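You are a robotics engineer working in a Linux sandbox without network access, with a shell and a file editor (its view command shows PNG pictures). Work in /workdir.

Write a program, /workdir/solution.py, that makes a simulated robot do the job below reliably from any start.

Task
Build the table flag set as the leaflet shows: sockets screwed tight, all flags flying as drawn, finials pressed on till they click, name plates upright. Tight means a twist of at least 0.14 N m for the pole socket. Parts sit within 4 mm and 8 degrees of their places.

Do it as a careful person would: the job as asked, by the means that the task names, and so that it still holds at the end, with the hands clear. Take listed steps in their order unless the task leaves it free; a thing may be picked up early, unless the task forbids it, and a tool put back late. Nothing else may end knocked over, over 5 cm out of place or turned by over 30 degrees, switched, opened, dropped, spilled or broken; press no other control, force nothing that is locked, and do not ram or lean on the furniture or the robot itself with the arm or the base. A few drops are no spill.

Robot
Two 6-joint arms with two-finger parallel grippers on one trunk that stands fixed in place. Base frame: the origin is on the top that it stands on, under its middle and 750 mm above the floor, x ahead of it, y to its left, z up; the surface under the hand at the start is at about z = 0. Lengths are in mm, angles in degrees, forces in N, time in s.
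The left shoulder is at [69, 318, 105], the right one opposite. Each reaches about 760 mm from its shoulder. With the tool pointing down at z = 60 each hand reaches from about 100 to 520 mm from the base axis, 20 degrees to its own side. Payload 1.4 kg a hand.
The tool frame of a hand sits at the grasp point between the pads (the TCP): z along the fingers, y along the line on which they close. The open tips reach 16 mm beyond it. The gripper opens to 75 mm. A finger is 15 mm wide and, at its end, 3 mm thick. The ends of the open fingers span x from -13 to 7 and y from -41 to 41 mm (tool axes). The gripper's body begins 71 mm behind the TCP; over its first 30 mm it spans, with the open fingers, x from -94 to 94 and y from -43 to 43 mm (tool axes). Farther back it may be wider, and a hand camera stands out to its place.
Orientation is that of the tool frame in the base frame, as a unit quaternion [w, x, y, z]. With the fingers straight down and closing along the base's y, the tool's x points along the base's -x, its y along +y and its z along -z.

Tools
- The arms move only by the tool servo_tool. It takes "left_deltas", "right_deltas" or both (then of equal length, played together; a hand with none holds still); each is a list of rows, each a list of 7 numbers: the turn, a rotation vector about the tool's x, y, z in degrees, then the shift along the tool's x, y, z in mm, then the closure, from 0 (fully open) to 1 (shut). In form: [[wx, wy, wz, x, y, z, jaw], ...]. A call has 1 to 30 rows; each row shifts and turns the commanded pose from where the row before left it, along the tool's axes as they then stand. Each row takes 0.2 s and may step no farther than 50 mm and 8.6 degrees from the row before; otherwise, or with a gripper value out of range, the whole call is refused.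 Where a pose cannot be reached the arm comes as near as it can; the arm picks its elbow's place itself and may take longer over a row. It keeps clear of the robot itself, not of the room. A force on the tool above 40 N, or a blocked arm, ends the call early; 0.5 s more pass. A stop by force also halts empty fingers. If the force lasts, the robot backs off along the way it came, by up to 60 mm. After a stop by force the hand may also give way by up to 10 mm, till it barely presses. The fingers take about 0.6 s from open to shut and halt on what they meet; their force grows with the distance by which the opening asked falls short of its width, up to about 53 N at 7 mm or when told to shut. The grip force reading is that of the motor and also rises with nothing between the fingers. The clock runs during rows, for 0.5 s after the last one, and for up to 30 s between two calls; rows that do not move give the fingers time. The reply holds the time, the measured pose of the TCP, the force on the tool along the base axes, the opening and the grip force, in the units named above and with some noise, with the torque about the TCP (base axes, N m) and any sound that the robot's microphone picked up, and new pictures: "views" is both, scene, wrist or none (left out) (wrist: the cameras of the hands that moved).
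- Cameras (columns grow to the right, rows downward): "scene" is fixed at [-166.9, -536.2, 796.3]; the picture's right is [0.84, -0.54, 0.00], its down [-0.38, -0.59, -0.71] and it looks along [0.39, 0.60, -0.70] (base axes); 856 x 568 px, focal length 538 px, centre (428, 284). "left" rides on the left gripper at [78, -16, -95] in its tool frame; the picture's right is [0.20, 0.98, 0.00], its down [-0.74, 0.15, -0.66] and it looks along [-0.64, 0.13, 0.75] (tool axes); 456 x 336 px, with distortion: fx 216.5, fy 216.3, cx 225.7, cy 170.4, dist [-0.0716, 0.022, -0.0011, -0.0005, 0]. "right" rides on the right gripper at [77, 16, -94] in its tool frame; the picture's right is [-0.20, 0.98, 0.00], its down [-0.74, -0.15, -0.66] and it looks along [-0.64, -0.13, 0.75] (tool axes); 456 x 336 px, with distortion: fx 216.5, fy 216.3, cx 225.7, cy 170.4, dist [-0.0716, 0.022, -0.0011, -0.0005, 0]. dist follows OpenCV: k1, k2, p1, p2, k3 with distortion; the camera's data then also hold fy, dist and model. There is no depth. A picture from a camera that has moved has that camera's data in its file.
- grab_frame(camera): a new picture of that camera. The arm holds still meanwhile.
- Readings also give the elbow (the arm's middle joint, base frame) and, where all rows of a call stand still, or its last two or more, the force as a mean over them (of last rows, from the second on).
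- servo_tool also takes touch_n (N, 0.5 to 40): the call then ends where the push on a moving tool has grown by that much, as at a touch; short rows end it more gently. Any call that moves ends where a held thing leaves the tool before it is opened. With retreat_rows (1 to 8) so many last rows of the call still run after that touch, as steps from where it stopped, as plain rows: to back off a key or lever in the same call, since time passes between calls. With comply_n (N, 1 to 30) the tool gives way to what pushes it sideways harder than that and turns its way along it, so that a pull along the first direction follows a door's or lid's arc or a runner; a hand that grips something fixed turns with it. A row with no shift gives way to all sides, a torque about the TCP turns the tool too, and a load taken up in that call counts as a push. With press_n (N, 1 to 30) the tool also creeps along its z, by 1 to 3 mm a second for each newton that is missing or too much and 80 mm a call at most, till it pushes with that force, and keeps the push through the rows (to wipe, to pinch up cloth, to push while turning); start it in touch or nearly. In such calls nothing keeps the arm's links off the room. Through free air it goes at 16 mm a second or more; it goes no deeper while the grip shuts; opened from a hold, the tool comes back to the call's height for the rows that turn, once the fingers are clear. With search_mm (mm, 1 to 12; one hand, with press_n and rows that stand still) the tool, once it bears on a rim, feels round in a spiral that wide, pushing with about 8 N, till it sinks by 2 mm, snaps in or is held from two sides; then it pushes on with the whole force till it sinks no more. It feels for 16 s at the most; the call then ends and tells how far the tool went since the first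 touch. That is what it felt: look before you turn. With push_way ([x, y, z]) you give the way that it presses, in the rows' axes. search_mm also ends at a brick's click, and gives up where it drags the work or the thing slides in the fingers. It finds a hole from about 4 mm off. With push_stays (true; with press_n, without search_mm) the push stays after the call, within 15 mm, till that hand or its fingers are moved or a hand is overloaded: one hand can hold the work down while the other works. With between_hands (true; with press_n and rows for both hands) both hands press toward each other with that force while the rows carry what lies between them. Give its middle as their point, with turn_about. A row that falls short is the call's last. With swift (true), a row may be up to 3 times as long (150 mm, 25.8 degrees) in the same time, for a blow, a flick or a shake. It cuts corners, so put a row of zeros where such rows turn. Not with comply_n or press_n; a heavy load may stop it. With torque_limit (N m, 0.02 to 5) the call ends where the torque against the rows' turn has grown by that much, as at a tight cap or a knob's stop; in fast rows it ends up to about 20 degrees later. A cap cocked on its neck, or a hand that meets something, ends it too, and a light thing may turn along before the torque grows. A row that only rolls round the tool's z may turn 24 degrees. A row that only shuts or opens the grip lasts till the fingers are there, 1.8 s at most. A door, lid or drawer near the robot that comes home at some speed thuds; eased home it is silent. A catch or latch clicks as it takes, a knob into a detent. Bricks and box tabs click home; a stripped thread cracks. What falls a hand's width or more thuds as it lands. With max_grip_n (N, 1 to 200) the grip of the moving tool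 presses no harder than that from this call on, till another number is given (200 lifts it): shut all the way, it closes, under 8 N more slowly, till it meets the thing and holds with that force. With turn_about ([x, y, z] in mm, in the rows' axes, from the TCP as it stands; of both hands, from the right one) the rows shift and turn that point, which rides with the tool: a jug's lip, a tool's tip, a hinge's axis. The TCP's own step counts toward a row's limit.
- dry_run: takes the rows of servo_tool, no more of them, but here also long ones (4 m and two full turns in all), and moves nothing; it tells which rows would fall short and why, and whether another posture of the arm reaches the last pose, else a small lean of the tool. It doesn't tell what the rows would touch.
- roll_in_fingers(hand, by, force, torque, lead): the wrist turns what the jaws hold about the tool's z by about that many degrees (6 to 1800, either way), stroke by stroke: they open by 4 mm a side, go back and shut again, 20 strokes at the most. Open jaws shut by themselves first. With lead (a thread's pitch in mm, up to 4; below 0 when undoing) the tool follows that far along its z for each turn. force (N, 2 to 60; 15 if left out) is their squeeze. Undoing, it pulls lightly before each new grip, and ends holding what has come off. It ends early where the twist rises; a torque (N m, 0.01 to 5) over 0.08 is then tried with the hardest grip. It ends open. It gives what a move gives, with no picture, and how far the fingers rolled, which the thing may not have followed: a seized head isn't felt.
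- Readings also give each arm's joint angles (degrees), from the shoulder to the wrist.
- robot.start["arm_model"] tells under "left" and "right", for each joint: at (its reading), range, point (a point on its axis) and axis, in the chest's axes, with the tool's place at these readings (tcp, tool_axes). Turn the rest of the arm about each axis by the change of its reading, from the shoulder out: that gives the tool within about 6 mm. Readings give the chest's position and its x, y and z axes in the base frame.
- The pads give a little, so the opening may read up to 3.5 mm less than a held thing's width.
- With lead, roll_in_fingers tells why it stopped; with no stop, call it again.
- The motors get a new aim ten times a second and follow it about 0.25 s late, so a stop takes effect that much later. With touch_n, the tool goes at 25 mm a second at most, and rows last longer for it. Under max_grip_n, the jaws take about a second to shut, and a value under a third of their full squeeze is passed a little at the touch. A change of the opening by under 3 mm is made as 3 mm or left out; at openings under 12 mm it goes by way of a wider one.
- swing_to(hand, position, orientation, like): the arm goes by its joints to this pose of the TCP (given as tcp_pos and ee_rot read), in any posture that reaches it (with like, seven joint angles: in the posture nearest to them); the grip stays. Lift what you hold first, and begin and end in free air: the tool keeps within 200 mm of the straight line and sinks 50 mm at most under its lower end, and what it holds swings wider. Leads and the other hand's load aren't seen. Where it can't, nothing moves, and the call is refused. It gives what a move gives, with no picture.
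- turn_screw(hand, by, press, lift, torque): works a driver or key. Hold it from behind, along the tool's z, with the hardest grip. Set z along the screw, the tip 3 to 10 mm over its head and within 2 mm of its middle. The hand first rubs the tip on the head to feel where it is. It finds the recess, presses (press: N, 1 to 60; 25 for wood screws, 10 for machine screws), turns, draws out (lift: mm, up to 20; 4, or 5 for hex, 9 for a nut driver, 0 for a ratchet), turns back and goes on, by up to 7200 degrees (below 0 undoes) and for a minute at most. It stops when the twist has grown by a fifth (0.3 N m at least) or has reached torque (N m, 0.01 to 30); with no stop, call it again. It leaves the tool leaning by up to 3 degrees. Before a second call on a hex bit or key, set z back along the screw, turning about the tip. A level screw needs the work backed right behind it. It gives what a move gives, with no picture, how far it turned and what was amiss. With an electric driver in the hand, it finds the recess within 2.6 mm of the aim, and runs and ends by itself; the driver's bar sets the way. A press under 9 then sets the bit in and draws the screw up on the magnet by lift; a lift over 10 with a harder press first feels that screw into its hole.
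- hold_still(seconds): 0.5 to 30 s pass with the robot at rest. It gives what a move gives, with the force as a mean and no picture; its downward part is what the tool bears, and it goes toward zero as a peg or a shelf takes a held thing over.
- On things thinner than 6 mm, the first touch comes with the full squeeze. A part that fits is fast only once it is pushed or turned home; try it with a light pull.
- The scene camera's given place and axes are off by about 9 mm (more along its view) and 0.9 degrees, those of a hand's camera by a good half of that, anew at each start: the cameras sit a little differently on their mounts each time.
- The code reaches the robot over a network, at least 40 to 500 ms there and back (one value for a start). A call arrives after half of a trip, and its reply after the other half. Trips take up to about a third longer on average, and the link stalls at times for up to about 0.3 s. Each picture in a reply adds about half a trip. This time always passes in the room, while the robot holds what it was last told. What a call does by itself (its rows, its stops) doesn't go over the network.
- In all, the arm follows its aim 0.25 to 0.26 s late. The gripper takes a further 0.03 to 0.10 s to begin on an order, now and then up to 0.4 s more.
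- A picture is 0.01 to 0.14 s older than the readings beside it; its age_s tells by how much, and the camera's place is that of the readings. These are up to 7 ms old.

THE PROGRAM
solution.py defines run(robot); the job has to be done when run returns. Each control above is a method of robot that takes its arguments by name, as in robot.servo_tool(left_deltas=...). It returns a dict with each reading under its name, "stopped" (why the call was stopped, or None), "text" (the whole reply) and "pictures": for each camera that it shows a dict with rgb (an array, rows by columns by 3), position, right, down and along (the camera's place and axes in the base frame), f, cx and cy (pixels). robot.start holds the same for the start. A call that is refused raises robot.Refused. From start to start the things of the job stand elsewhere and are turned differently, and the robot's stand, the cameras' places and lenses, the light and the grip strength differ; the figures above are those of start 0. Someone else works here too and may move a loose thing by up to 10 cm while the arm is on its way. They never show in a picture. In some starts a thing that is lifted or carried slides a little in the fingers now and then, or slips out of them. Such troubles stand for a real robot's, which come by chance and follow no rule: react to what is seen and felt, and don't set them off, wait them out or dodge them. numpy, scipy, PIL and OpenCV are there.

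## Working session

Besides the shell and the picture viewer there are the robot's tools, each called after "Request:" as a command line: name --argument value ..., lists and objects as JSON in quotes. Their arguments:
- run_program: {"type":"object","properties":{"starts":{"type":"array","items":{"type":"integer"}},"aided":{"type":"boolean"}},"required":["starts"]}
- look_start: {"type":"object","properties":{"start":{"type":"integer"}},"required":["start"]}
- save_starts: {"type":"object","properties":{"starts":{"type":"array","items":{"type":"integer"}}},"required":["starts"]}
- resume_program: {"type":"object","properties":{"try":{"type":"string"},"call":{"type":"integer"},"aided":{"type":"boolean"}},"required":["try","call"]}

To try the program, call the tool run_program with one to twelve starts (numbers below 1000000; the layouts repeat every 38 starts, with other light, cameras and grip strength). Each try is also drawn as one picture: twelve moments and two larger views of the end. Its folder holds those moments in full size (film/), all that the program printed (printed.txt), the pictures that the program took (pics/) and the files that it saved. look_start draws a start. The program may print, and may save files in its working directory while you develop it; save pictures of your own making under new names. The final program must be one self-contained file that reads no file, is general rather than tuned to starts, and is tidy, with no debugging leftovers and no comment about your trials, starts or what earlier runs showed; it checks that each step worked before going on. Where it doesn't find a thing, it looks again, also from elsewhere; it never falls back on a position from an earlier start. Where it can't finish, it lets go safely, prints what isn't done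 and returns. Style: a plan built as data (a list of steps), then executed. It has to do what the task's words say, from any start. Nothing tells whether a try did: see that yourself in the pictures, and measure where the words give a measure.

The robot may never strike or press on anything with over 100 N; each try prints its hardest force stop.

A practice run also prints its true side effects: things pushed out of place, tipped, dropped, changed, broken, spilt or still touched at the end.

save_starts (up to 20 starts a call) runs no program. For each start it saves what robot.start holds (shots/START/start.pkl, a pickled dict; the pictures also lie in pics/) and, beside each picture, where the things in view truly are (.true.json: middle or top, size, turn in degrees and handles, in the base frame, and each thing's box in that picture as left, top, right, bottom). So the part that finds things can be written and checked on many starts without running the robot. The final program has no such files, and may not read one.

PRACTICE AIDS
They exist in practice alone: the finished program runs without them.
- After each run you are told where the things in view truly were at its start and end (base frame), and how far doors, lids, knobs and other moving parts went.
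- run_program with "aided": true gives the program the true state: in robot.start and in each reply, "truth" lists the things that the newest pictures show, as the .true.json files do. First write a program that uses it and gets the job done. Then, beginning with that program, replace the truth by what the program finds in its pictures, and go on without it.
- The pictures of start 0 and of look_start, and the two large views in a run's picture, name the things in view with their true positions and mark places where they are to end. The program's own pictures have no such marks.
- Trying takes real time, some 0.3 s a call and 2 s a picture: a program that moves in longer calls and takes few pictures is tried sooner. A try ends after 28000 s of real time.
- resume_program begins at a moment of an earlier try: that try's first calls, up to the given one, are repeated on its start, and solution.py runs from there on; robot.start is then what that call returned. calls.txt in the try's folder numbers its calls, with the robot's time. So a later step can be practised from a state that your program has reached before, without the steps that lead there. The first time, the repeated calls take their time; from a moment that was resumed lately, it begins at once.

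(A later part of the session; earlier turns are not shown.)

```bash
cd /workdir && grep -n "tug\|tangle\|^##\|^pull apart\|meet \|offered" runs/041_start74/out.txt | cut -c1-170 | sed 's/  */ /g' | head -90; python - <<'EOF'
from tt import *
for n in ('chinese table','office flag','german table'): print(n); track('041_start74',n,100,720)
EOF
```

```text
1:## look round 0
5:## find the parts 0
7:## pull apart any flags that are stuck together 0
21: tangle right Chinese flag German flag False [ 0.81 -0.03 -0.58] [0.87 0.47 0.14]
22: meet right 6.59796909541138 1.2 [86.31 -0. 46.57]
24: offered 0.41 0.50 [ 0.89 0.8 -0.24 0.17 0.89 1.55]
28: tangle left German flag Chinese flag True [-0.77 -0. 0.64] [-0.59 -0.03 0.81]
29: meet left -1.190199565552549 14.6 [-4.61 2.66 35.88]
31: offered 0.66 0.80 [-0.49 1.22 -2.86 0.77 0.59 -2.05]
34: tug 8 0.0 apart 5.1 [-3.6 -0.78 3.65 -0.36 1.36 -0.11] [-0.1 -1.9 2.1] [-1.7 5.9 -3.4] 0.7 13.6
35: tug 8 16.0 apart 9.2 [ 2.26 1. 16.92 -1.19 14.45 -0.1 ] [ 1.8 -3.2 2.3] [-1.8 1.9 -5.8] 0.7 13.6
36: tug 8 -16.0 apart 2.6 [ -2.66 -4.44 0.86 -2.39 -12.82 0.96] [ 1.8 -3.2 2.3] [ 2.8 8.7 -1.1] 0.7 13.6
37: tug 8 16.0 apart 8.4 [ 5.9 -2.54 20.03 -1.61 13.66 -0.42] [ 1.8 -3.2 2.3] [-4.2 2.6 -7.3] 0.7 13.6
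38: tug 8 -16.0 apart 2.8 [ -3.19 -5.77 0.49 -2.47 -12.58 0.88] [ 1.8 -3.2 2.3] [3.4 9.3 0.4] 0.7 13.6
39: tug 8 16.0 apart 8.2 [ 6.37 -4.46 20.37 -2. 13.59 -0.72] [ 1.8 -3.2 2.3] [-4.7 2. -8.8] 0.7 13.6
40: tug 8 -16.0 apart 3.1 [ -2.62 -6.81 1.65 -2.62 -12.77 0.81] [ 1.8 -3.2 2.3] [ 2.3 8.9 -1.3] 0.7 13.6
41: tug 8 0.0 apart 18.1 [ 3.53 2.32 32.4 -5.94 1.04 0.1 ] [ 1.9 -4.7 3.6] [-4.3 3.2 -7.6] 0.7 13.4
42: tug 16 0.0 apart 13.5 [ 1.5 -1.98 22.81 -4.94 0.84 0.83] [ 2.1 -9.8 7.3] [ -4.9 8.7 -11.9] 0.7 13.4
43: tug 16 16.0 apart 15.9 [ 4.23 -1.7 29.7 -4.47 15.19 -0.78] [ 2.8 -10.8 6.1] [ -4.3 6.6 -11. ] 0.7 13.6
44: tug 16 -16.0 apart 12.4 [ -0.74 -7.88 18.44 -6.77 -12.34 1.91] [ 2.8 -10.8 6.1] [-0.6 11.7 -7.2] 0.7 13.4
45: tug 16 16.0 apart 16.6 [ 3.44 -3.73 29.99 -4.78 15.06 -1.6 ] [ 2.8 -10.8 6.1] [ -5.4 4.9 -16. ] 0.7 13.6
46: tug 16 -16.0 apart 13.9 [ -0.88 -7.77 20.65 -7.34 -12.17 1.88] [ 2.8 -10.8 6.1] [-0.1 13.5 -4.8] 0.7 13.4
47: tug 16 16.0 apart 17.6 [ 2.91 -4.45 30.88 -4.78 14.85 -1.68] [ 2.8 -10.8 6.1] [ -6. 4.4 -16.4] 0.7 13.6
48: tug 16 -16.0 apart 14.6 [ -1.31 -10.48 21.15 -7.69 -12.09 1.27] [ 2.8 -10.8 6.1] [ 2.5 13.6 -3.4] 0.7 13.6
49: tug 16 0.0 apart 27.4 [ 2.18 5.54 45.22 -8.67 2.94 -0.74] [ 2.6 -9.3 6.6] [ -7.1 5.6 -13.7] 0.7 13.4
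50: tug 23 0.0 apart 23.8 [ 0.09 -1.11 37.1 -8.03 2.36 0.53] [ 3.4 -13.6 10. ] [ -4.9 10.9 -13.8] 0.7 13.4
51: tug 23 16.0 apart 26.7 [-1.92 0.8 39.29 -6.51 17.24 -2.31] [ 3.6 -13.2 10.1] [ -3. 12.8 -13.5] 0.7 13.6
52: tug 23 -16.0 apart 25.4 [ -1.8 -7.45 37.36 -10.61 -11.5 2.16] [ 3.6 -13.2 10.1] [ 3. 16. -3.3] 0.7 13.6
53: tug 23 16.0 apart 28.3 [-6.31 -0.84 36.44 -6.11 18.03 -3.53] [ 3.6 -13.2 10.1] [ -5.3 11.1 -14.5] 0.7 13.4
54: tug 23 -16.0 apart 28.4 [ -2.5 -9.23 41.18 -10.87 -11.73 1.7 ] [ 3.6 -13.2 10.1] [ 4. 18.6 -3. ] 0.7 13.0
56:pull apart any flags that are stuck together: the right arm was stopped: stopped in row 8 (right hand): the held thing left the tool; the commanded pose is now the mea
59:## pull apart any flags that are stuck together 1
76: tangle left office flag German flag False [-0.37 0.01 0.93] [-0.82 0.48 0.31]
77: meet left 4.1904280476067735 1.2 [74.34 0. 53.48]
79: offered 0.09 0.76 [ 1.06 -0.25 -4.12 1. 0.06 0.39]
83: tangle right German flag Chinese flag True [-0.94 -0. -0.34] [0.88 0.05 0.47]
84: meet right -0.7957199413499362 14.6 [-3.86 1.04 32.49]
86: offered 0.51 0.71 [ 1.82 0.78 -0.62 -1.19 0.73 0.62]
89: tug 8 0.0 apart 4.9 [-5.25 0.57 0.08 0.63 0.95 -0.49] [-6.2 1.7 -1.4] [10.1 -4.6 0.2] 0.7 13.2
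90: tug 8 16.0 apart 17.7 [-15.53 -0.43 -9.04 5.49 17.52 -2.8 ] [-5.6 2.9 0.7] [ 5.4 7.6 -0.8] 0.7 13.2
91: tug 8 -16.0 apart 12.8 [ -3.78 -6.01 -26.93 4.06 -9.95 -1.12] [-5.6 2.9 0.7] [ 7.1 -8.6 0.4] 0.7 13.2
92: tug 8 16.0 apart 19.8 [-15.39 0.05 -15.68 7.5 18.05 -3.64] [-5.6 2.9 0.7] [ 6.7 10. -1. ] 0.7 13.2
93: tug 8 -16.0 apart 12.6 [ -3.49 -6.07 -27.17 4.09 -9.9 -1.2 ] [-5.6 2.9 0.7] [ 6.8 -8. -0.3] 0.7 13.2
94: tug 8 16.0 apart 20.7 [-16.08 0.24 -16.42 7.53 17.81 -3.58] [-5.6 2.9 0.7] [ 5.8 5.2 -0.3] 0.7 13.2
95: tug 8 -16.0 apart 12.1 [ -3.58 -5.84 -25.63 3.7 -9.8 -1.03] [-5.6 2.9 0.7] [ 7.3 -4.9 0.8] 0.7 13.2
96: tug 8 0.0 apart 22.0 [-18.98 2.58 -12.33 6.17 4.32 -3.49] [-4.5 2.2 0.8] [5.6 4.6 0.2] 0.7 13.2
97: tug 16 0.0 apart 23.4 [-17.32 0.08 -20.79 4.67 2.97 -3.37] [-11.5 2.1 1.6] [13. 0.1 1. ] 0.7 13.2
98: tug 16 16.0 apart 37.7 [-28.93 6.96 -30.74 9.57 19.81 -4.84] [-11.7 1.9 1.1] [ 9.1 0.8 -0.7] 0.7 13.2
99: tug 16 -16.0 apart 24.5 [-11.28 -3.19 -40.65 4.78 -7.77 -2.03] [-11.7 1.9 1.1] [12.4 -5.8 1.1] 0.7 13.2
100: tug 16 16.0 apart 37.8 [-28.19 6.44 -33.07 10.04 20.23 -5.36] [-11.7 1.9 1.1] [11. 4.3 0.6] 0.7 13.2
101: tug 16 -16.0 apart 24.8 [-11.17 -3.27 -41.88 4.74 -7.53 -1.99] [-11.7 1.9 1.1] [12.2 -6.2 -0.1] 0.7 13.2
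102: tug 16 16.0 apart 37.3 [-28.14 6.58 -31.67 9.84 20.06 -5.43] [-11.7 1.9 1.1] [10.9 4.7 0.2] 0.7 13.2
103: tug 16 -16.0 apart 24.9 [-11.3 -3.57 -41.76 4.83 -7.55 -2.13] [-11.7 1.9 1.1] [11.1 -6. 0.9] 0.7 13.2
104: tug 16 0.0 apart 36.6 [-30.27 6.22 -23.81 8.47 7.44 -3.39] [-9.4 2.3 0. ] [10.2 4.9 -0.3] 0.7 13.2
105: tug 23 0.0 apart 37.7 [-28.38 3.2 -32.22 7.27 6.21 -2.93] [-12.7 3.8 1.8] [17.7 -0.1 -0.6] 0.7 13.2
106: tug 23 16.0 apart 53.0 [-42.4 11.59 -38.42 12.1 23.02 -4.62] [-13.8 3.9 1.9] [15. 1.2 -0.2] 0.7 13.2
110:pull apart any flags that are stuck together: the right arm was stopped: stopped in row 10 (right hand): the force on the tool passed its limit at 40 N (the readings 
121:## pull apart any flags that are stuck together 2
123:pull apart any flags that are stuck together: the Chinese flag is not between the fingers
125:## pull apart any flags that are stuck together 3
147: tangle right Chinese flag German flag False [ 0.82 0.04 -0.57] [-0.69 0.62 0.36]
148: meet right 5.855586778414665 1.2 [58.31 -0. 46.57]
150: offered 0.38 0.50 [-0.84 -0.09 -0.9 0.9 1.6 2.5 ]
154: tangle left German flag Chinese flag True [-1. 0. 0.] [-0.07 0.02 1. ]
155: meet left 0.02869513530612311 14.6 [-4.52 2.61 20.96]
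157: offered 0.69 0.85 [ 2.16 2.64 -0.36 0.29 -1.41 2.84]
160: tug 8 0.0 apart 4.4 [-4.42 -0.85 0.93 -0.42 0.93 -0.79] [ 3.2 -1.4 0.4] [-3.6 6.3 1.9] 0.7 13.4
161: tug 8 16.0 apart 9.2 [-9.2 4.32 -2.92 2.84 15.31 -3.12] [ 2.8 -2.9 -0.4] [-4.8 3.8 -1.9] 0.7 13.4
162: tug 8 -16.0 apart 5.2 [ -5.21 -6.96 -1.59 -2.27 -13.99 -1.48] [ 2.8 -2.9 -0.4] [-5.5 7.5 3.1] 0.7 13.4
163: tug 8 16.0 apart 11.7 [-11.74 -1.57 -4.28 3.28 15.06 -4.02] [ 2.8 -2.9 -0.4] [-2.6 4.9 -1.3] 0.7 13.4
164: tug 8 -16.0 apart 6.8 [ -6.83 -9.88 -2.18 -1.66 -13.91 -2.67] [ 2.8 -2.9 -0.4] [-3.5 6.5 1.9] 0.7 13.6
165: tug 8 16.0 apart 12.9 [-12.88 -3.6 -6.39 3.65 15.47 -4.8 ] [ 2.8 -2.9 -0.4] [-1.7 3.6 -2.3] 0.7 13.6
166: tug 8 -16.0 apart 7.6 [ -7.62 -12.5 -1.78 -1.81 -13.84 -3.23] [ 2.8 -2.9 -0.4] [-3. 5.6 2. ] 0.7 13.6
167: tug 8 0.0 apart 9.8 [-9.82 5.23 1.19 0.31 0.54 -3.73] [ 1.4 -3.2 0.8] [-0.5 3.3 -3.1] 0.7 13.4
168: tug 16 0.0 apart 11.8 [-11.81 0.19 -5.14 0.01 0.83 -2.78] [ 5. -6.2 -0.8] [-4.7 9. 1.5] 0.7 13.4
169: tug 16 16.0 apart 17.7 [-17.68 2.91 -5.97 2.98 16.09 -5.36] [ 4.8 -7.6 0. ] [-5. 8.2 -1.4] 0.7 13.6
170: tug 16 -16.0 apart 12.9 [-12.94 -11. -4.87 -2.54 -13.59 -4.39] [ 4.8 -7.6 0. ] [-4.4 10. 3.7] 0.7 13.6
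171: tug 16 16.0 apart 20.8 [-20.8 0.24 -10.86 3.73 16.48 -6.4 ] [ 4.8 -7.6 0. ] [-2.1 10.1 -0.5] 0.7 13.6
172: tug 16 -16.0 apart 14.4 [-14.36 -12.85 -4.94 -2.85 -13.65 -4.9 ] [ 4.8 -7.6 0. ] [-2.4 10.5 2.7] 0.7 13.6
173: tug 16 16.0 apart 22.4 [-22.44 -0.13 -11.55 3.8 16.75 -6.64] [ 4.8 -7.6 0. ] [-3.1 10.2 -1.1] 0.7 13.9
174: tug 16 -16.0 apart 15.7 [-15.75 -12.88 -4.19 -3.26 -13.46 -4.88] [ 4.8 -7.6 0. ] [-2.2 7.9 3. ] 0.7 13.6
175: tug 16 0.0 apart 18.2 [-18.19 4.52 -2.57 0.05 2.1 -6.14] [ 4.2 -7.6 0.4] [-6.4 8. -1.5] 0.7 13.4
176: tug 23 0.0 apart 19.9 [-19.88 -1.65 -6.29 0.08 2.42 -5.01] [ 9.2 -10.6 0.6] [-5.6 11.1 2.2] 0.7 13.4
177: tug 23 16.0 apart 26.7 [-26.68 5.37 -8.86 3.81 18.17 -7.65] [ 8.4 -11.2 0.6] [-8.7 12.4 -0.5] 0.7 13.6
178: tug 23 -16.0 apart 20.7 [-20.66 -10.88 0.6 -4.34 -12.69 -5.31] [ 8.4 -11.2 0.6] [-2.1 9.9 4.5] 0.7 13.2
180:pull apart any flags that are stuck together: the right arm was stopped: stopped in row 17 (right hand): the held thing left the tool; the commanded pose is now the m
186:## pull apart any flags that are stuck together 4
200:pull apart any flags that are stuck together: the hand doesn't get square to the German flag
202:## pull apart any flags that are stuck together 5
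213: tangle left office flag German flag False [-0.2 0.02 0.98] [-0.9 0.34 0.27]
chinese table
100 (352, -257, 16, 139, 89); 154 (354, -255, 52, 139, 89); 157 (300, -31, 288, 143, 41); 161 (300, -30, 288, 143, 41); 174 (299, -30, 287, 143, 41); 177 (324, 3, 257, 108, 14); 184 (324, 3, 256, 108, 14); 193 (322, 4, 252, 109, 13); 203 (321, 9, 260, 108, 10); 207 (321, 9, 256, 108, 10); 217 (322, 10, 258, 107, 11); 221 (322, 11, 255, 107, 11); 234 (311, 5, 272, 103, 17); 238 (287, -168, 35, 161, 97); 247 (287, -172, 14, 165, 89); 283 (287, -170, 47, 165, 89); 286 (282, -22, 268, 168, 37); 288 (282, -22, 267, 168, 37); 291 (282, -22, 266, 168, 37); 295 (282, -22, 265, 168, 37); 305 (282, -23, 264, 168, 38); 309 (287, -7, 202, -14, 64); 311 (287, -8, 201, -14, 64); 316 (287, -8, 200, -14, 64); 325 (289, -8, 197, -14, 64); 326 (289, -7, 197, -14, 64); 335 (285, 1, 192, -21, 64); 339 (287, 1, 191, -21, 64); 349 (288, 6, 189, -26, 64); 358 (244, 29, 199, -25, 62); 360 (234, -49, 244, -57, 51); 361 (234, -49, 244, -56, 51); 368 (340, -244, 65, 122, 70); 376 (341, -245, 34, 122, 73); 432 (340, -243, 67, 119, 77); 436 (311, -6, 163, 143, 111); 438 (310, -6, 163, 143, 111); 453 (310, -6, 164, 143, 110); 456 (291, -34, 187, 115, 15); 463 (291, -34, 186, 115, 15); 472 (291, -32, 186, 113, 15); 487 (294, -33, 183, 113, 18); 488 (293, -33, 182, 113, 18); 491 (293, -33, 182, 113, 17); 506 (296, -33, 177, 114, 17); 510 (295, -32, 176, 114, 17); 511 (295, -32, 176, 114, 16); 522 (302, -34, 173, 117, 18); 524 (325, -161, 30, 176, 96); 534 (362, -136, 9, -152, 89); 569 (359, -137, 9, -153, 89); 599 (363, -138, 45, -152, 88); 602 (375, -24, 267, -166, 38); 604 (375, -24, 266, -166, 38); 609 (375, -24, 265, -166, 38); 618 (375, -24, 264, -166, 38); 621 (326, 55, 154, -90, 65); 623 (326, 55, 153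, -90, 65); 626 (326, 54, 153, -90, 65); 630 (326, 54, 152, -90, 65); 639 (325, 53, 150, -90, 63); 649 (328, 57, 144, -92, 63); 653 (329, 56, 144, -91, 63); 663 (332, 59, 141, -91, 63); 667 (334, 57, 141, -91, 63); 668 (334, 57, 141, -90, 63); 677 (336, 56, 139, -85, 64); 678 (336, 56, 138, -85, 64); 681 (338, 55, 139, -84, 64); 686 (308, 103, 149, -94, 63); 689 (474, -37, 336, -125, 61); 690 (426, -27, 22, -99, 54); 
office flag
100 (277, -309, 15, -8, 90); 154 (279, -307, 52, -8, 90); 157 (235, -52, 228, -14, 141); 161 (234, -52, 228, -14, 141); 164 (234, -51, 228, -14, 141); 174 (234, -51, 227, -14, 141); 177 (333, 35, 173, -76, 148); 179 (333, 36, 172, -76, 148); 184 (333, 36, 171, -76, 148); 193 (330, 37, 167, -77, 149); 203 (329, 32, 171, -77, 144); 207 (328, 33, 167, -76, 144); 217 (329, 32, 166, -75, 143); 221 (328, 32, 163, -75, 143); 234 (325, 25, 179, -80, 140); 238 (289, -75, 58, -47, 94); 247 (277, -76, 10, -42, 90); 283 (277, -75, 45, -41, 91); 286 (279, 28, 186, -27, 126); 288 (279, 29, 186, -27, 126); 291 (279, 29, 185, -27, 126); 295 (279, 29, 184, -27, 126); 305 (279, 29, 183, -27, 126); 309 (331, 65, 157, -167, 108); 311 (331, 65, 156, -167, 108); 316 (331, 64, 155, -167, 108); 325 (334, 65, 153, -168, 108); 335 (344, 66, 151, -176, 111); 339 (346, 65, 150, -176, 111); 340 (347, 65, 150, -176, 111); 349 (355, 64, 148, 179, 112); 350 (356, 64, 148, 179, 112); 353 (357, 64, 147, 179, 112); 358 (310, 88, 155, -180, 113); 360 (320, -52, 195, 145, 132); 368 (389, -155, 42, -82, 113); 376 (393, -156, 15, -82, 109); 432 (397, -155, 57, -85, 107); 436 (355, 63, 228, -68, 86); 443 (354, 64, 228, -68, 86); 453 (354, 65, 227, -68, 87); 456 (257, 24, 107, -67, 168); 458 (257, 24, 106, -67, 168); 463 (257, 25, 106, -67, 168); 472 (258, 27, 105, -67, 168); 487 (257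, 30, 106, -66, 171); 491 (256, 31, 105, -66, 171); 506 (255, 36, 103, -66, 173); 510 (254, 37, 102, -66, 173); 522 (259, 36, 100, -66, 174); 524 (291, -63, 57, -33, 92); 534 (296, -66, 8, -20, 90); 569 (295, -66, 8, -21, 90); 599 (298, -67, 45, -20, 90); 602 (310, 10, 205, -13, 147); 604 (310, 11, 205, -13, 147); 609 (310, 11, 204, -13, 147); 618 (310, 11, 203, -13, 147); 621 (409, 30, 112, 134, 106); 623 (409, 30, 111, 133, 106); 626 (408, 30, 110, 133, 106); 630 (408, 29, 110, 133, 106); 639 (408, 28, 106, 134, 107); 649 (410, 23, 100, 128, 110); 653 (412, 21, 100, 127, 109); 663 (417, 16, 96, 123, 111); 664 (417, 16, 95, 122, 111); 667 (419, 13, 95, 121, 111); 677 (427, 4, 92, 117, 112); 681 (429, 2, 92, 117, 112); 686 (392, 42, 107, 116, 114); 689 (502, -139, 290, 75, 117); 707 (468, -122, 172, 60, 147); 709 (254, -82, 41, -27, 162); 
german table
100 (279, -267, 16, 164, 90); 154 (281, -265, 53, 164, 90); 157 (232, -25, 260, 161, 37); 159 (232, -25, 261, 161, 37); 161 (231, -25, 261, 161, 37); 174 (231, -24, 260, 161, 38); 177 (317, 55, 206, 106, 24); 179 (317, 56, 206, 106, 24); 181 (317, 56, 205, 106, 24); 193 (315, 57, 201, 105, 23); 203 (314, 56, 203, 105, 28); 204 (314, 56, 202, 105, 28); 207 (314, 57, 199, 105, 27); 217 (315, 56, 197, 106, 28); 221 (314, 57, 195, 106, 28); 234 (310, 51, 209, 103, 31); 238 (257, -101, 62, 142, 89); 247 (247, -105, 10, 147, 89); 283 (247, -104, 46, 148, 88); 286 (247, 14, 209, 160, 47); 288 (247, 14, 208, 160, 47); 291 (246, 14, 207, 160, 47); 305 (247, 14, 205, 160, 47); 309 (348, 28, 169, 4, 69); 311 (348, 28, 168, 4, 69); 316 (348, 28, 167, 4, 69); 325 (351, 28, 165, 4, 69); 335 (355, 27, 165, -4, 67); 339 (357, 27, 164, -4, 67); 349 (362, 25, 163, -9, 66); 353 (363, 25, 163, -10, 66); 358 (318, 50, 171, -8, 65); 360 (307, -81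, 224, -42, 48); 361 (307, -80, 223, -42, 48); 368 (350, -158, 58, 106, 68); 376 (353, -158, 28, 106, 72); 432 (356, -157, 70, 103, 74); 436 (314, 53, 228, 125, 100); 440 (314, 53, 228, 125, 101); 443 (313, 54, 228, 125, 101); 453 (313, 54, 228, 125, 100); 456 (256, 36, 147, 112, 6); 460 (256, 36, 146, 112, 6); 472 (257, 39, 146, 112, 6); 487 (257, 40, 147, 113, 6); 488 (257, 40, 147, 113, 7); 491 (256, 40, 146, 113, 7); 506 (257, 43, 144, 113, 9); 510 (256, 43, 143, 113, 9); 522 (261, 43, 142, 113, 9); 524 (265, -96, 60, 156, 91); 534 (279, -105, 7, 169, 90); 569 (277, -104, 7, 168, 90); 599 (280, -105, 44, 169, 90); 602 (292, -7, 240, 171, 29); 604 (292, -7, 239, 171, 29); 606 (292, -6, 239, 171, 29); 609 (292, -6, 238, 171, 29); 618 (292, -6, 237, 171, 29); 621 (385, -3, 122, -55, 71); 623 (385, -4, 121, -55, 71); 630 (385, -4, 120, -55, 71); 639 (384, -5, 117, -55, 70); 649 (385, -8, 113, -61, 68); 653 (386, -9, 113, -61, 68); 663 (389, -12, 110, -66, 66); 667 (390, -14, 109, -67, 66); 668 (391, -14, 109, -67, 66); 677 (397, -21, 108, -71, 66); 678 (397, -21, 107, -71, 66); 681 (398, -23, 107, -71, 66); 686 (361, 18, 123, -72, 64); 689 (464, -139, 309, -112, 60); 707 (445, -120, 206, -125, 31); 709 (260, -90, 82, 154, 27); 
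```

```bash
cd /workdir && ./seg.sh 041_start72 211 22 170; echo ...; ./seg.sh 041_start72 341 75 150 | grep -v "shove -\?[0-9]"; python - <<'EOF'
from tt import *
track('041_start72','pole socket',205,410,(470,460,150)); track('041_start72','flag pole',205,410)
EOF
```

```text
== ck 211 clock 612 cpu 46 next 0 screw the office socket tight
## screw the office socket tight 0
socket scores 0.70 0.86 (known 0.70 0.86), 1.3 mm from where it was, lean 102
move: left cost 10.6 w 17.3 grasp at [-12.32 0. 32.31] tilt 75 goal [210. 140. 5.61] lean 22
confirmed 0.76 0.89 [ 0.23 0.42 -0.04 0.12 -2.26 -0.25]
pick miss [-0.68 -0.53 -0.74 -0.33 0.09 0.06]
in hand: width 16.3 support 0.79 n 188 [ 0.41 0.28 -0.02 -0.36 1.23 0.64] [0.25 0.14 0.09 0.26 0.21 0.92]
move: left cost 8.0 w 17.3 grasp at [-11.44 -0.19 32.13] tilt 76 goal [290. 160. 5.61] lean 22
TROUBLE at call 226 ['heard: thud, thud', 'stopped in row 25 (left hand): the held thing left the tool; the commanded pose is now the measured one']
screw the office socket tight: the left arm was stopped: stopped in row 25 (left hand): the held thing left the tool; the commanded pose is now the measured one
TROUBLE at call 227 []
back off: the socket is not between the fingers
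== ck 227 clock 660 cpu 52 next 0 screw the Germany socket tight
## screw the Germany socket tight 0
socket scores 0.05 0.22 (known 0.03 0.12), 24.2 mm from where it was, lean 139
the socket is not where it was
socket scores 0.61 0.84 (known 0.61 0.84), 1.0 mm from where it was, lean 101
move: left cost 5.3 w 17.3 grasp at [-10.35 0. 41.08] tilt 60 goal [377.63 66.31 22.51] lean 0
confirmed 0.38 0.86 [ 0.45 0.37 0.33 -1.28 0.06 -0.15]
pick miss [ 0.07 1.6 -0.18 0.26 -0.04 -0.04]
in hand: width 16.3 support 0.82 n 124 [ 0.29 -0.12 -1.03 -1.2 -0.7 0.23] [0.24 0.13 0.56 0.48 0.37 0.93]
move: left cost 1.0 w 17.3 grasp at [-9.87 0.03 42.17] tilt 61 goal [377.63 66.31 22.51] lean 0
...
== ck 341 clock 1017 cpu 56 next 0 screw the office socket tight
## screw the office socket tight 1
TROUBLE at call 344 []
screw the office socket tight: no camera gets to see the place
== ck 344 clock 1024 cpu 56 next 0 screw the office socket tight
## screw the office socket tight 2
socket scores 0.79 0.84 (known 0.79 0.84), 0.7 mm from where it was, lean 102
pole scores 0.85 0.85 (known 0.85 0.85), 0.9 mm from where it was, lean 0
lay down 4.123396482581327 [329.5 228.42 6.46] [ -4.99 -8.64 101.81] 110.0 80.0
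confirmed 0.87 0.87 [-0.33 0.08 -0.03 0.02 0.06 0.68]
pole board seen 0.19 0.96 [-0.62 1.09 0.27] [ 0.16 -0.28 0.66]
pick miss [-0.69 -0.04 -1.58 0.1 0.15 0.13]
pole board seen 0.00 nan [-0.31 -0.28 0. ] [ 0.15 -0.17 -0. ]
set down miss [-0.46 1.17 -0.07 0.03 -0.23 -0.04]
socket scores 0.58 0.86 (known 0.58 0.86), 2.8 mm from where it was, lean 105
shove left [476.14 473.71 11.85] [-44.32 -7.81 0. ] 30.0
confirmed 0.80 0.76 [ 0.95 1.15 -1.89 1.99 2.15 1.8 ]
pushed [ 4.69 -0.59 0.97 0.02 -1.01 -0.19]
socket scores 0.67 0.61 (known 0.06 0.33), 20.3 mm from where it was, lean 90
socket scores 0.76 0.87 (known 0.06 0.34), 18.6 mm from where it was, lean 101
TROUBLE at call 392 []
screw the office socket tight: no way is found to move the socket
== ck 392 clock 1154 cpu 72 next 0 screw the office socket tight
## screw the office socket tight 3
socket scores 0.55 0.82 (known 0.55 0.82), 0.6 mm from where it was, lean 102
TROUBLE at call 396 []
screw the office socket tight: no way is found to move the socket
== ck 396 clock 1170 cpu 76 next 0 screw the office socket tight
## screw the office socket tight 4
socket scores 0.76 0.86 (known 0.76 0.86), 1.0 mm from where it was, lean 100
TROUBLE at call 401 []
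screw the office socket tight: no way is found to move the socket
== ck 401 clock 1185 cpu 79 next 0 screw the office socket tight
## screw the office socket tight 5
socket scores 0.78 0.85 (known 0.78 0.85), 1.2 mm from where it was, lean 101
TROUBLE at call 405 []
screw the office socket tight: no way is found to move the socket
## end
not done
end clock 1206.7 cpu 83 calls 406
206 (491, 463, 13, -113, 103); 388 (466, 464, 12, -104, 101); 
206 (288, 415, 87, -90, 0) (348, 415, 87, -90, 0) (408, 415, 87, -90, 0); 362 (288, 415, 87, -90, 0) (348, 415, 87, -90, 0) (406, 415, 123, -90, 1); 364 (288, 415, 87, -90, 0) (299, 153, 51, 148, 80) (348, 415, 87, -90, 0); 374 (288, 415, 87, -90, 0) (336, 129, 7, 146, 92) (348, 415, 87, -90, 0); 
```

```bash
cd /workdir && cat src/n_sockets.py src/i_cell.py
```

```text
# ---------------------------------------------------------------- sockets

ROUND = np.arange(0, 360, 15)
SOCKET_GRIPS = Grips(SOCKET, 17.3, 31, 25, lambda x, height, tilt, depth: ((height - 29) / 7) ** 2 + (tilt / 60) ** 2 + ((depth - 6) / 7) ** 2
                     + 4 * ramp(height - overhang(90 - np.abs(tilt), depth), 20.5, 14.5),
                     [0], (22, 26, 30, 34), ROUND, np.arange(-135, 136, 7.5), (2, 6, 9.5, 12.5))
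SOCKET_END_GRIPS = Grips(SOCKET, 38, 50, 25, lambda x, height, tilt, depth: 2 + ((depth - 6) / 7) ** 2,
                         [0], [0], (0, 180), np.arange(-180, 180, 7.5), (2, 6, 9.5), shift(z=19) @ turn(X, 90))
SOCKET_RESTS = ((SOCKET.rests[0], (0, 8, -8, 15, -15, 22, -22, 28, -28)), (SOCKET.rests[1], LYING_LEANS))
SOCKET_SEATED = 22.0
STROKE_STEP, STROKE_OPENING = 7.5, 36.0
THREAD_TURNS = 5.3
TIGHT = 0.24  # N m, well above what is asked


def socket_errand(cell, socket, k):
    def move(arm, grips, grasps, costs):
        fit = (lean(grasps) > 115) & (grips is SOCKET_GRIPS)
        return cheapest_move(cell, arm, socket, grips, grasps[fit], costs[fit], all_round(seat(cell, STUDS[k], SOCKET_SEATED)), 0, LIFT)

    return Errand(socket, (SOCKET_GRIPS, SOCKET_END_GRIPS), LOW_LIFT, move, SOCKET_RESTS)


def place_socket(cell, k):
    move = fetch(cell, SOCKET, socket_errand, k)
    socket = move.arm.held
    move.goal = seat(cell, STUDS[k], SOCKET_SEATED) @ turn(Z, heading(inverse(cell.base.pose) @ move.goal))
    Insertion(cell, move, cell.base, STUD_TOP + 1.5 - SOCKET_SEATED, (1.4, 1.4), 7).run()
    push(move.arm, 4)
    print("    pushed to", (inverse(seat(cell, STUDS[k], 0)) @ socket.pose)[:3, 3])
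    let_go(move.arm)
    socket.pose, cell.mounted[SOCKET, k] = seat(cell, STUDS[k], SOCKET_SEATED + 2), socket
    withdraw(move.arm, 30)


def best_stroke(cell, socket):
    """The arm, and the tool's poses in the socket's frame, for a long clockwise stroke with the tool near upright."""
    choices = []
    for arm, tilt in itertools.product(cell.arms, (0, 12, -12, 25, -25, 40, 55)):
        grasps = turn(Z, np.arange(720, 0, -STROKE_STEP)) @ shift(z=35) @ turn(Y, 180 - tilt) @ shift(2.5, 0, -6)
        tools = socket.pose @ grasps
        costs = reach_costs(arm, tools, 10)
        near = np.isfinite(costs)
        costs[near] += room_costs(cell.space(arm, work_hand(arm, STROKE_OPENING), [socket]), tools[near], 10)
        for rows, first in itertools.product(range(5, 28, 2), range(len(grasps) // 2)):
            choices.append((60 / rows + abs(tilt) / 12 + 0.6 * costs[first:first + rows].mean(), arm, grasps[first:first + rows]))
    cost, arm, grasps = min(choices, key=lambda choice: choice[0])
    if not np.isfinite(cost):
        raise Trouble("no hand gets round the socket")
    return arm, grasps


def screw_socket(cell, k):
    """Turns the socket stroke by stroke till it seats, and on with the hardest grip till strokes end early at a high twist, again and again."""
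    socket = cell.mounted[SOCKET, k]
    arm, grasps = best_stroke(cell, socket)
    print("    stroke", arm.name, len(grasps), 180 - lean(grasps[0]))
    arm.grips, turned, halts, rise = SOCKET_GRIPS, 0, [], 0

    def round_socket(angles):
        return arm.postures(shift(z=rise) @ socket.pose @ turn(Z, -np.asarray(angles)) @ grasps[0])

    cell.go(arm, arm.postures(socket.pose @ grasps[0] @ shift(z=-30)), STROKE_OPENING)
    sight_base(cell, [arm.look()], socket.pose[:3, 3])
    arm.line_up(socket.pose @ grasps[0] @ shift(z=-18), (socket.pose @ grasps[0])[:3, Z], 1.5, 2)
    arm.glide(socket.pose @ grasps[0], 6)
    while True:
        hard = any(halts[-2:]) or turned > THREAD_TURNS * 360
        for _ in range(3):
            arm.settle(round_socket(0))
            arm.set_opening(0, max_grip_n=200 if hard else 20)
            if gripping(arm):
                break
            rise += 4 if arm.width > SOCKET_GRIPS.width else -4  # the pads met the flange, or nothing
            arm.set_opening(STROKE_OPENING)
            arm.follow(round_socket([0, 0]))
        if not gripping(arm) or turned > (THREAD_TURNS + 2) * 360:
            raise Trouble("the socket doesn't screw onto its stud")
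        aims, arm.way = arm.aims_for(round_socket(np.arange(2, 45, 2) if any(halts[-1:]) else STROKE_STEP * np.arange(1, len(grasps))))
        stop = arm.drive(aims, torque_limit=TIGHT if hard else 0.15)
        stroke = wrap(-heading(inverse(socket.pose) @ arm.tool @ inverse(grasps[0])) - 120) + 120
        print(f"    turned {stroke:.0f} stop {bool(stop)} w {arm.width:.1f}", arm.reply[arm.name + "_wrist_torque"], (inverse(socket.pose) @ arm.tool @ inverse(grasps[0]))[:3, 3])
        arm.set_opening(STROKE_OPENING)
        if stop and "torque" not in stop:
            raise Trouble(f"the {arm.name} arm was stopped: {stop}")
        halts.append(bool(stop) * (1 + (hard and stroke < 35) + 2 * (hard and stroke < 16)))
        if sum(halts[-4:]) >= 6:
            break
        turned += max(stroke, 30)
        arm.follow(round_socket(np.linspace(stroke, 0, int(abs(stroke) / 8) + 2)[1:]))
        if len(halts) % 3 == 0:
            sight_base(cell, [arm.look()], socket.pose[:3, 3])
    socket.pose = seat(cell, STUDS[k], SOCKET_SEATED)
    withdraw(arm, 30)


def fit_socket(cell, k):
    if (SOCKET, k) in cell.mounted:
        check_seat(cell, SOCKET, k)
    else:
        place_socket(cell, k)
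    screw_socket(cell, k)


# ---------------------------------------------------------------- the work cell

# Joint angles of the left arm; the right arm takes them mirrored.
PARKED = (30, -25, 85, 70, 0, 0)
SURVEY = ((42, -41, 109, 82, 9, 39), (63, -22, 107, 71, -5, 91), (2, -12, 104, 81, -37, 80), (-57, -21, 107, 74, -23, 103),
          (-35, 22, 62, 62, 15, 35), (-35, -25, 105, 75, 0, -15), (-66, 34, 34, 76, -41, -102), (-50, 1, 121, -13, -29, -101),
          (-62, -3, 92, 60, -6, -100), (-56, -33, 105, 79, -2, -93), (0, -35, 105, 80, 0, 0), (5, 5, 80, 66, -8, -30),
          (9, -11, 102, 80, 34, -104), (70, -16, 111, 72, 46, -97))
MAST = obstacle("mast", [Solid([(x + dx, y, z) for x, z in ((0, 0), (0, 80), (-330, 620)) for dx in (-45, 45) for y in (-45, 45)])])
FEET = [obstacle("arm foot", [box((-40, 40), (-102, 102), (0, 20))], shift(60, 300 * side)) for side in SIDES.values()]
UNSEEN = obstacle("room not yet seen", [box((215, 600), (130, 900), (0, 185)), box((140, 600), (-900, 900), (0, 120)),
                                     Solid([(x, y, z) for y in (-500, 600) for x, z in ((455, 0), (540, 330), (800, 0), (800, 330))])])


def mirrored(posture, side):
    return np.array(posture, float) * (side, 1, 1, 1, side, side)


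class Cell:
    """Both arms and what is known to stand around them."""

    def __init__(self, robot):
        self.robot = robot
        self.arms = [Arm(robot, name) for name in SIDES]
        self.things = [MAST, *FEET, UNSEEN]
        self.busy, self.views, self.bare = None, [], None
        self.zones = []  # room that the arms keep out of for the time being
        self.mounted = {}  # the parts that are on the base, by their kind and place
        self.lost, self.troubles = set(), 0  # the things that seem to have moved; the troubles of the step at hand
        self.rng = np.random.default_rng(1)

    def other(self, arm):
        return self.arms[1 - self.arms.index(arm)]

    def space(self, arm, hand=None, skip=(), beside=None):
        """The arm's room once the other arm is parked, unless that one is busy where it is, or is taken to be in the posture beside."""
        other = self.other(arm)
        things = [thing for thing in self.things + self.zones if thing not in (*skip, *arm.load(), *other.load())]
        if beside is None:
            beside = other.joints if other is self.busy else mirrored(PARKED, other.side)
        return Space(arm, things, other, beside, arm.hand(max(arm.width, arm.opening)) if hand is None else hand, skip)

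    def free_arms(self):
        return [arm for arm in self.arms if arm.held is None]

    def holder(self, thing):
        return next((arm for arm in self.arms if arm.held is thing), None)

    def all(self, *kinds):
        return [thing for thing in self.things if thing.kind in kinds]

    @property
    def base(self):
        return self.all(BASE)[0]

    def loose(self, *kinds):
        """The parts of these kinds that are not yet on the base."""
        return [thing for thing in self.all(*kinds) if thing not in self.mounted.values()]

    def others(self, *but):
        return [thing for thing in self.things if thing not in but and thing is not UNSEEN]

    def park(self, arm):
        posture = mirrored(PARKED, arm.side)
        if np.abs(arm.joints - posture).max() > 7:
            self.take_route(arm, self.space(arm, beside=self.other(arm).joints), posture)

    def go(self, arm, posture, opening=None):
        """Takes an arm to a posture through free air. The fingers go to the opening on the way; where room is short, they travel narrow."""
        if self.other(arm) is not self.busy:
            self.park(self.other(arm))
        if opening is None or abs(opening - arm.width) < 3:
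            return self.take_route(arm, self.space(arm), posture, opening)
        both = self.space(arm, np.concatenate([arm.hand(max(opening, arm.width)), arm.hand(min(opening, arm.width))[:2 * len(FINGER_BALLS)]]))
        if both.clearance([arm.joints, posture]).min() > 10:
            return self.take_route(arm, both, posture, opening)
        if opening < arm.width:
            arm.set_opening(opening)
        self.take_route(arm, self.space(arm), posture)
        if opening != arm.opening:
            arm.set_opening(opening)

    def take_route(self, arm, space, posture, opening=None):
        """Moves an arm by a free way. One that has lost its aim gets into the open first; where it won't follow, the way is planned anew."""
        for _ in range(6):
            if space.clearance(arm.joints)[0] > 8:
                arm.renew_aim(200)
            stops = space.route(arm.joints, posture)
            if stops is None:
                break
            if arm.stale == np.inf:
                line = np.linspace(arm.joints, stops[0], 30)
                stops = [line[np.r_[space.clearance(line[:-1]) > 11, True].argmax()]]
            arm.opening = arm.opening if opening is None else opening
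            if arm.travel(stops) and np.allclose(stops[-1], posture):
                return
        raise Trouble(f"the {arm.name} arm finds no free way")

    def rise(self, arm):
        """Takes an arm straight up out of whatever stands round it, before anything has been seen."""
        start = arm.tool
        outward = np.cross(unit((start[:3, 3] - arm.build.root[:3, 3]) * (1, 1, 0)), UP)
        tools = np.array([nudge(start, np.r_[(z - start[2, 3]) * UP, outward * np.interp(z, (start[2, 3], 145, 250), (0, 3, 36))])
                          for z in np.linspace(start[2, 3], 250, 9)[1:]])
        path = arm.solve(tools)
        arm.opening = OPENING
        arm.follow(path[np.isfinite(path).all(1)])
        arm.renew_aim()

    def calibrate(self):
        """Looks round with both hands, finds how the arms truly stand, and gives the points of the room that were matched."""
        for arm in self.arms:
            self.rise(arm)
        views = []
        for arm in self.arms:
            own = []
            for posture in SURVEY:
                self.go(arm, mirrored(posture, arm.side))
                own.append(arm.look())
            arm.build = Build(arm.side, find_mount(arm.side, own))
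            for view in own:
                arm.place_view(view)
            views += own
        builds, points, miss = fit_builds([arm.build for arm in self.arms], views)
        print(f"arms calibrated on {len(points)} points, {miss:.2f} pixels off")
        for arm, build in zip(self.arms, builds):
            arm.build = build
            arm.gains = table_gains([arm.place_view(view) for view in views if view.side == arm.side])
        self.views = views
        self.change_frame(np.eye(4))
        return points

    def change_frame(self, change, things=()):
        for arm in self.arms:
            arm.build.root = change @ arm.build.root
            for view in self.views:
                if view.side == arm.side:
                    arm.place_view(view)
        for thing in things:
            thing.pose = change @ thing.pose

    def sight_lines(self, eyes, point, skip=()):
        """Which of the eyes have a free line of sight to the point."""
        free, pieces = np.ones(len(eyes), bool), [piece for thing in self.others(*skip) for piece in thing.pieces()]
        if self.busy:
            pieces += gripper_pieces(self.busy.tool, self.busy.width)
            balls = np.concatenate([self.busy.body(self.busy.joints), moved_balls(self.busy.tool, gripper_balls(self.busy.side, 0)[2 * len(FINGER_BALLS):])])
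            for share in np.linspace(0.2, 1, 9):
                free &= (length((point + share * (eyes - point))[:, None] - balls[:, :3]) > balls[:, 3] + 12).all(1)
        for solid, T in pieces:
            start = carry(inverse(T), [point])[0]
            if solid.distance(start) > 1:
                free &= solid.entry(start, carry(inverse(T), eyes) - start) > 1
        return free

    def look_at(self, point, distance, skip=(), apart_from=(), square_to=None, elevation=55, rate=None):
        """A picture of a point from about that distance, from another side than some views, or square to one.

        rate(arm, postures) gives further costs."""
        choices = []
        for arm in [arm for arm in self.arms if arm is not self.busy]:
            count = 6000 if rate else 1500
            swing = np.degrees(np.arctan2(*(point - arm.build.root[:3, 3])[1::-1]))
            pitch, tip, roll, out, across, farther = self.rng.uniform((75, -65, -110, -75, -25, 0.85), (205, 65, 110, -35, 25, 1.5), (count, 6)).T
            tools = turn(Z, swing) @ turn(Y, pitch) @ turn(X, tip) @ turn(Z, roll)
            eye = arm.build.camera[:3, 3]
            ways = unit(np.column_stack([out, across * 0.6, np.full(count, 45.0)]) + (45, 0, 0) - eye)
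            rays = np.einsum("nij,nj->ni", tools[:, :3, :3], ways)
            eyes = point - rays * distance * farther[:, None]
            tools[:, :3, 3] = eyes - tools[:, :3, :3] @ eye
            postures = arm.solve(tools)
            costs = (np.abs(postures - arm.joints).max(1) / 60 + 3 * np.abs(farther - 1)
                     + np.abs(np.degrees(np.arcsin(-rays[:, 2])) - elevation) / 25)
            for view in apart_from:
                costs += 4 * ramp(rays @ unit(point - view.camera[:3, 3]), 0.6, 1)
            if square_to is not None:
                costs += 6 * (rays @ unit(point - square_to.camera[:3, 3])) ** 2
            good = np.flatnonzero((arm.leeway(postures) > 3) & self.sight_lines(eyes, point, skip))
            if rate and len(good):
                costs[good] += rate(arm, postures[good])
            good = cheap_first(good, costs[good], 250)[0]
            if len(good):
                good = good[self.space(arm, None if arm.held else arm.hand(OPENING)).clearance(postures[good]) > TRAVEL_MARGIN]
            choices += [(costs[k], arm, postures[k]) for k in good[:2]]
        for _, arm, posture in sorted(choices, key=lambda choice: choice[0]):
            try:
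                self.go(arm, posture, None if arm.held else OPENING)
                return arm.look()
            except Trouble as trouble:
                print(trouble)
        raise Unseen("no camera gets to see the place")


def table_gains(views):
    """The factors that make the table top neutral grey in one camera's pictures."""
    spots = np.column_stack(grid(np.arange(110, 450, 12), np.arange(-600, 600, 12), [0]))
    colours = np.concatenate([sample(view.rgb, pixels[None])[0] for view in views
                              for pixels in [to_pixels(carry(inverse(view.camera), spots))]]).astype(float)
    colours = colours[(colours.min(1) > 70) & (colours[:, 2] > 0.78 * colours[:, 0])]
    return 150 / np.median(colours, 0)
```

```bash
cd /workdir && cat > t92.py <<'EOF'
import build; build.build((),'S.py')
from off import *
import sys
for ck in (344,396):
    cell=load('041_start72',ck); s=cell.loose(SOCKET)[0]; s.pose=squared_up(s.pose); s.missed=()
    print(ck,s.middle(),s.pose[:3,Z],[(t.kind.name,t.middle().round()) for t in cell.things if length(t.middle()-s.middle())<260 and t is not s])
    arm=cell.arms[0]
    for grips in (SOCKET_GRIPS,SOCKET_END_GRIPS):
        tools,hand=s.pose@grips.tools,work_hand(arm,grips.opening)
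        a=np.flatnonzero((np.abs(tools[:,2,Y])<.55)&(tools[:,2,Z]<.2)&above_table(tools,hand)); r=reach_costs(arm,tools[a],20); b=a[np.isfinite(r)]
        print(' grips',len(a),'reach',len(b))
        if len(b):
            for t in [None]+[t for t in cell.things if t is not s and length(t.middle()-s.middle())<400]:
                n=np.isfinite(room_costs(cell.space(arm,hand,[s,t]),tools[b],20)).sum()
                if n or t is None: print('    without',t and (t.kind.name,t.middle().round()),n)
    t0=time.time(); print(best_shove(cell,socket_errand(cell,s,1)) is not None,time.time()-t0)
EOF
python t92.py; python t85.py 72:386,388,394
```

```text
344 [474.2 472.7  13.2] [-0.9  0.5 -0.2] [('laundry tray', array([454., 602.,  78.])), ('pole board', array([334., 352.,  17.])), ('pole', array([273., 421.,  88.])), ('pole', array([332., 422.,  88.])), ('pole', array([392., 423.,  87.])), ('finial', array([299., 386.,  17.])), ('finial', array([342., 265.,  17.]))]
 grips 252 reach 84
    without None 0
    without ('laundry tray', array([454., 602.,  78.])) 80
 grips 16 reach 5
    without None 0
    without ('laundry tray', array([454., 602.,  78.])) 2
False 6.429880380630493
396 [449.4 472.4  13. ] [-0.9  0.4 -0.2] [('laundry tray', array([454., 602.,  78.])), ('pole board', array([334., 352.,  17.])), ('pole', array([273., 421.,  88.])), ('pole', array([332., 422.,  88.])), ('finial', array([299., 386.,  17.])), ('finial', array([342., 265.,  17.])), ('finial', array([373., 231.,   8.]))]
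 grips 252 reach 79
    without None 0
    without ('laundry tray', array([454., 602.,  78.])) 72
 grips 16 reach 5
    without None 0
    without ('laundry tray', array([454., 602.,  78.])) 5
False 5.004721164703369Traceback (most recent call last):
  File "/workdir/t85.py", line 6, in <module>
    v=vload(run,int(c)); im=np.clip(v.rgb*v.gains*1.15,0,255).astype(np.uint8)[::-1,::-1,::-1].copy()
  File "/workdir/vv.py", line 7, in vload
    d=pickle.load(open(f'/workdir/runs/{run}/views/{call:04d}.pkl','rb')); v=unpack(d); v.things=[Thing(KINDS[n],p) for n,p,h in d['things']]; v.held=next((t for t,x in zip(v.things,d['things']) if x[2]),None); return v
                  ~~~~^^^^^^^^^^^^^^^^^^^^^^^^^^^^^^^^^^^^^^^^^^^^^^^^^^
FileNotFoundError: [Errno 2] No such file or directory: '/workdir/runs/041_start72/views/0386.pkl'
```

```bash
cd /workdir && cat > t93.py <<'EOF'
# t93.py run:calls kinds : whole pictures with believed outlines of these kinds
from vv import *
ims=[]; kinds=sys.argv[-1].split(',')
for a in sys.argv[1:-1]:
    run,cs=a.split(':'); run=run if 'start' in run else '041_start'+run; have=calls(run)
    for c in cs.split(','):
        c=min(have,key=lambda h:abs(h-int(c))); v=vload(run,c); im=np.clip(v.rgb*v.gains*1.15,0,255).astype(np.uint8)[...,::-1].copy()
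        for t in v.things:
            if any(k in t.kind.name for k in kinds):
                for s in t.kind.solids:
                    m=np.zeros(im.shape[:2],np.uint8); v.paint(m,s,t.pose); cv2.drawContours(im,cv2.findContours(m,0,1)[0],-1,(0,255,0),1)
        im=im[::-1,::-1].copy(); cv2.putText(im,f'{run[-2:]} {c}',(3,12),0,.45,(255,255,0),1); ims.append(im)
cv2.imwrite('v/a.png',mont(ims,3))
EOF
python t93.py 72:346,348,376,378,384,394 tray,socket; grep -n "def find_tray" -A22 src/h_search.py
```

```text
213:def find_tray(views):
214-    """The tray of laundry, if there is one: its heap shows by its colour, its walls by their edges."""
215-    for spot in colour_spots(views, "brass", 95, 170, (60, -900), (800, 900))[:1]:
216-        near, heap = best_views(views, spot, 100, 9), [(HEAP, shift(spot[0] - 10, spot[1] + 15))]
217-        fits = [fit_outline(TRAY.solids[:1], shift(spot[0] + x, spot[1] + y), near, (20, 20, 2, 0.3, 0.3, 5), heap, (12, 8, 5, 3, 2))
218-                for x, y in zip(*grid((-15, 5, 25), (0, 20, 40)))]
219-        yield Thing(TRAY, max(fits, key=lambda fit: fit.support).pose)
220-
221-
222-def find_leads(views):
223-    """The black tray of leads, if one lies along the table's far side."""
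224-    poses = shift(*grid(np.arange(440, 700, 20), np.arange(-800, 801, 25)))
225-    start = poses[agreement(LEADS, poses, views, 8).argmax()]
226-    near = best_views(views, start[:3, 3] - (60, 0, 0), 150, 9)
227-    fits = [fit_outline(LEADS.solids, shift(x, y) @ start, near, (20, 30, 1, 0.2, 0.2, 5), reaches=(14, 9, 5, 3, 2))
228-            for x, y in zip(*grid((-10, 10), (-25, 0, 25)))]
229-    yield from [Thing(LEADS, fit.pose) for fit in sorted(fits, key=lambda fit: fit.support)[-1:] if fit.support > 0.5]
230-
231-
232-def find_leaflet(points):
233-    """The leaflet, as the steep plane that holds most of the matched points beyond the work."""
234-    points = points[(points[:, 2] > 15) & (points[:, 2] < 400) & (points[:, 0] > 330) & (points[:, 0] < 800) & (np.abs(points[:, 1]) < 650)]
235-    if len(points) < 30:
```

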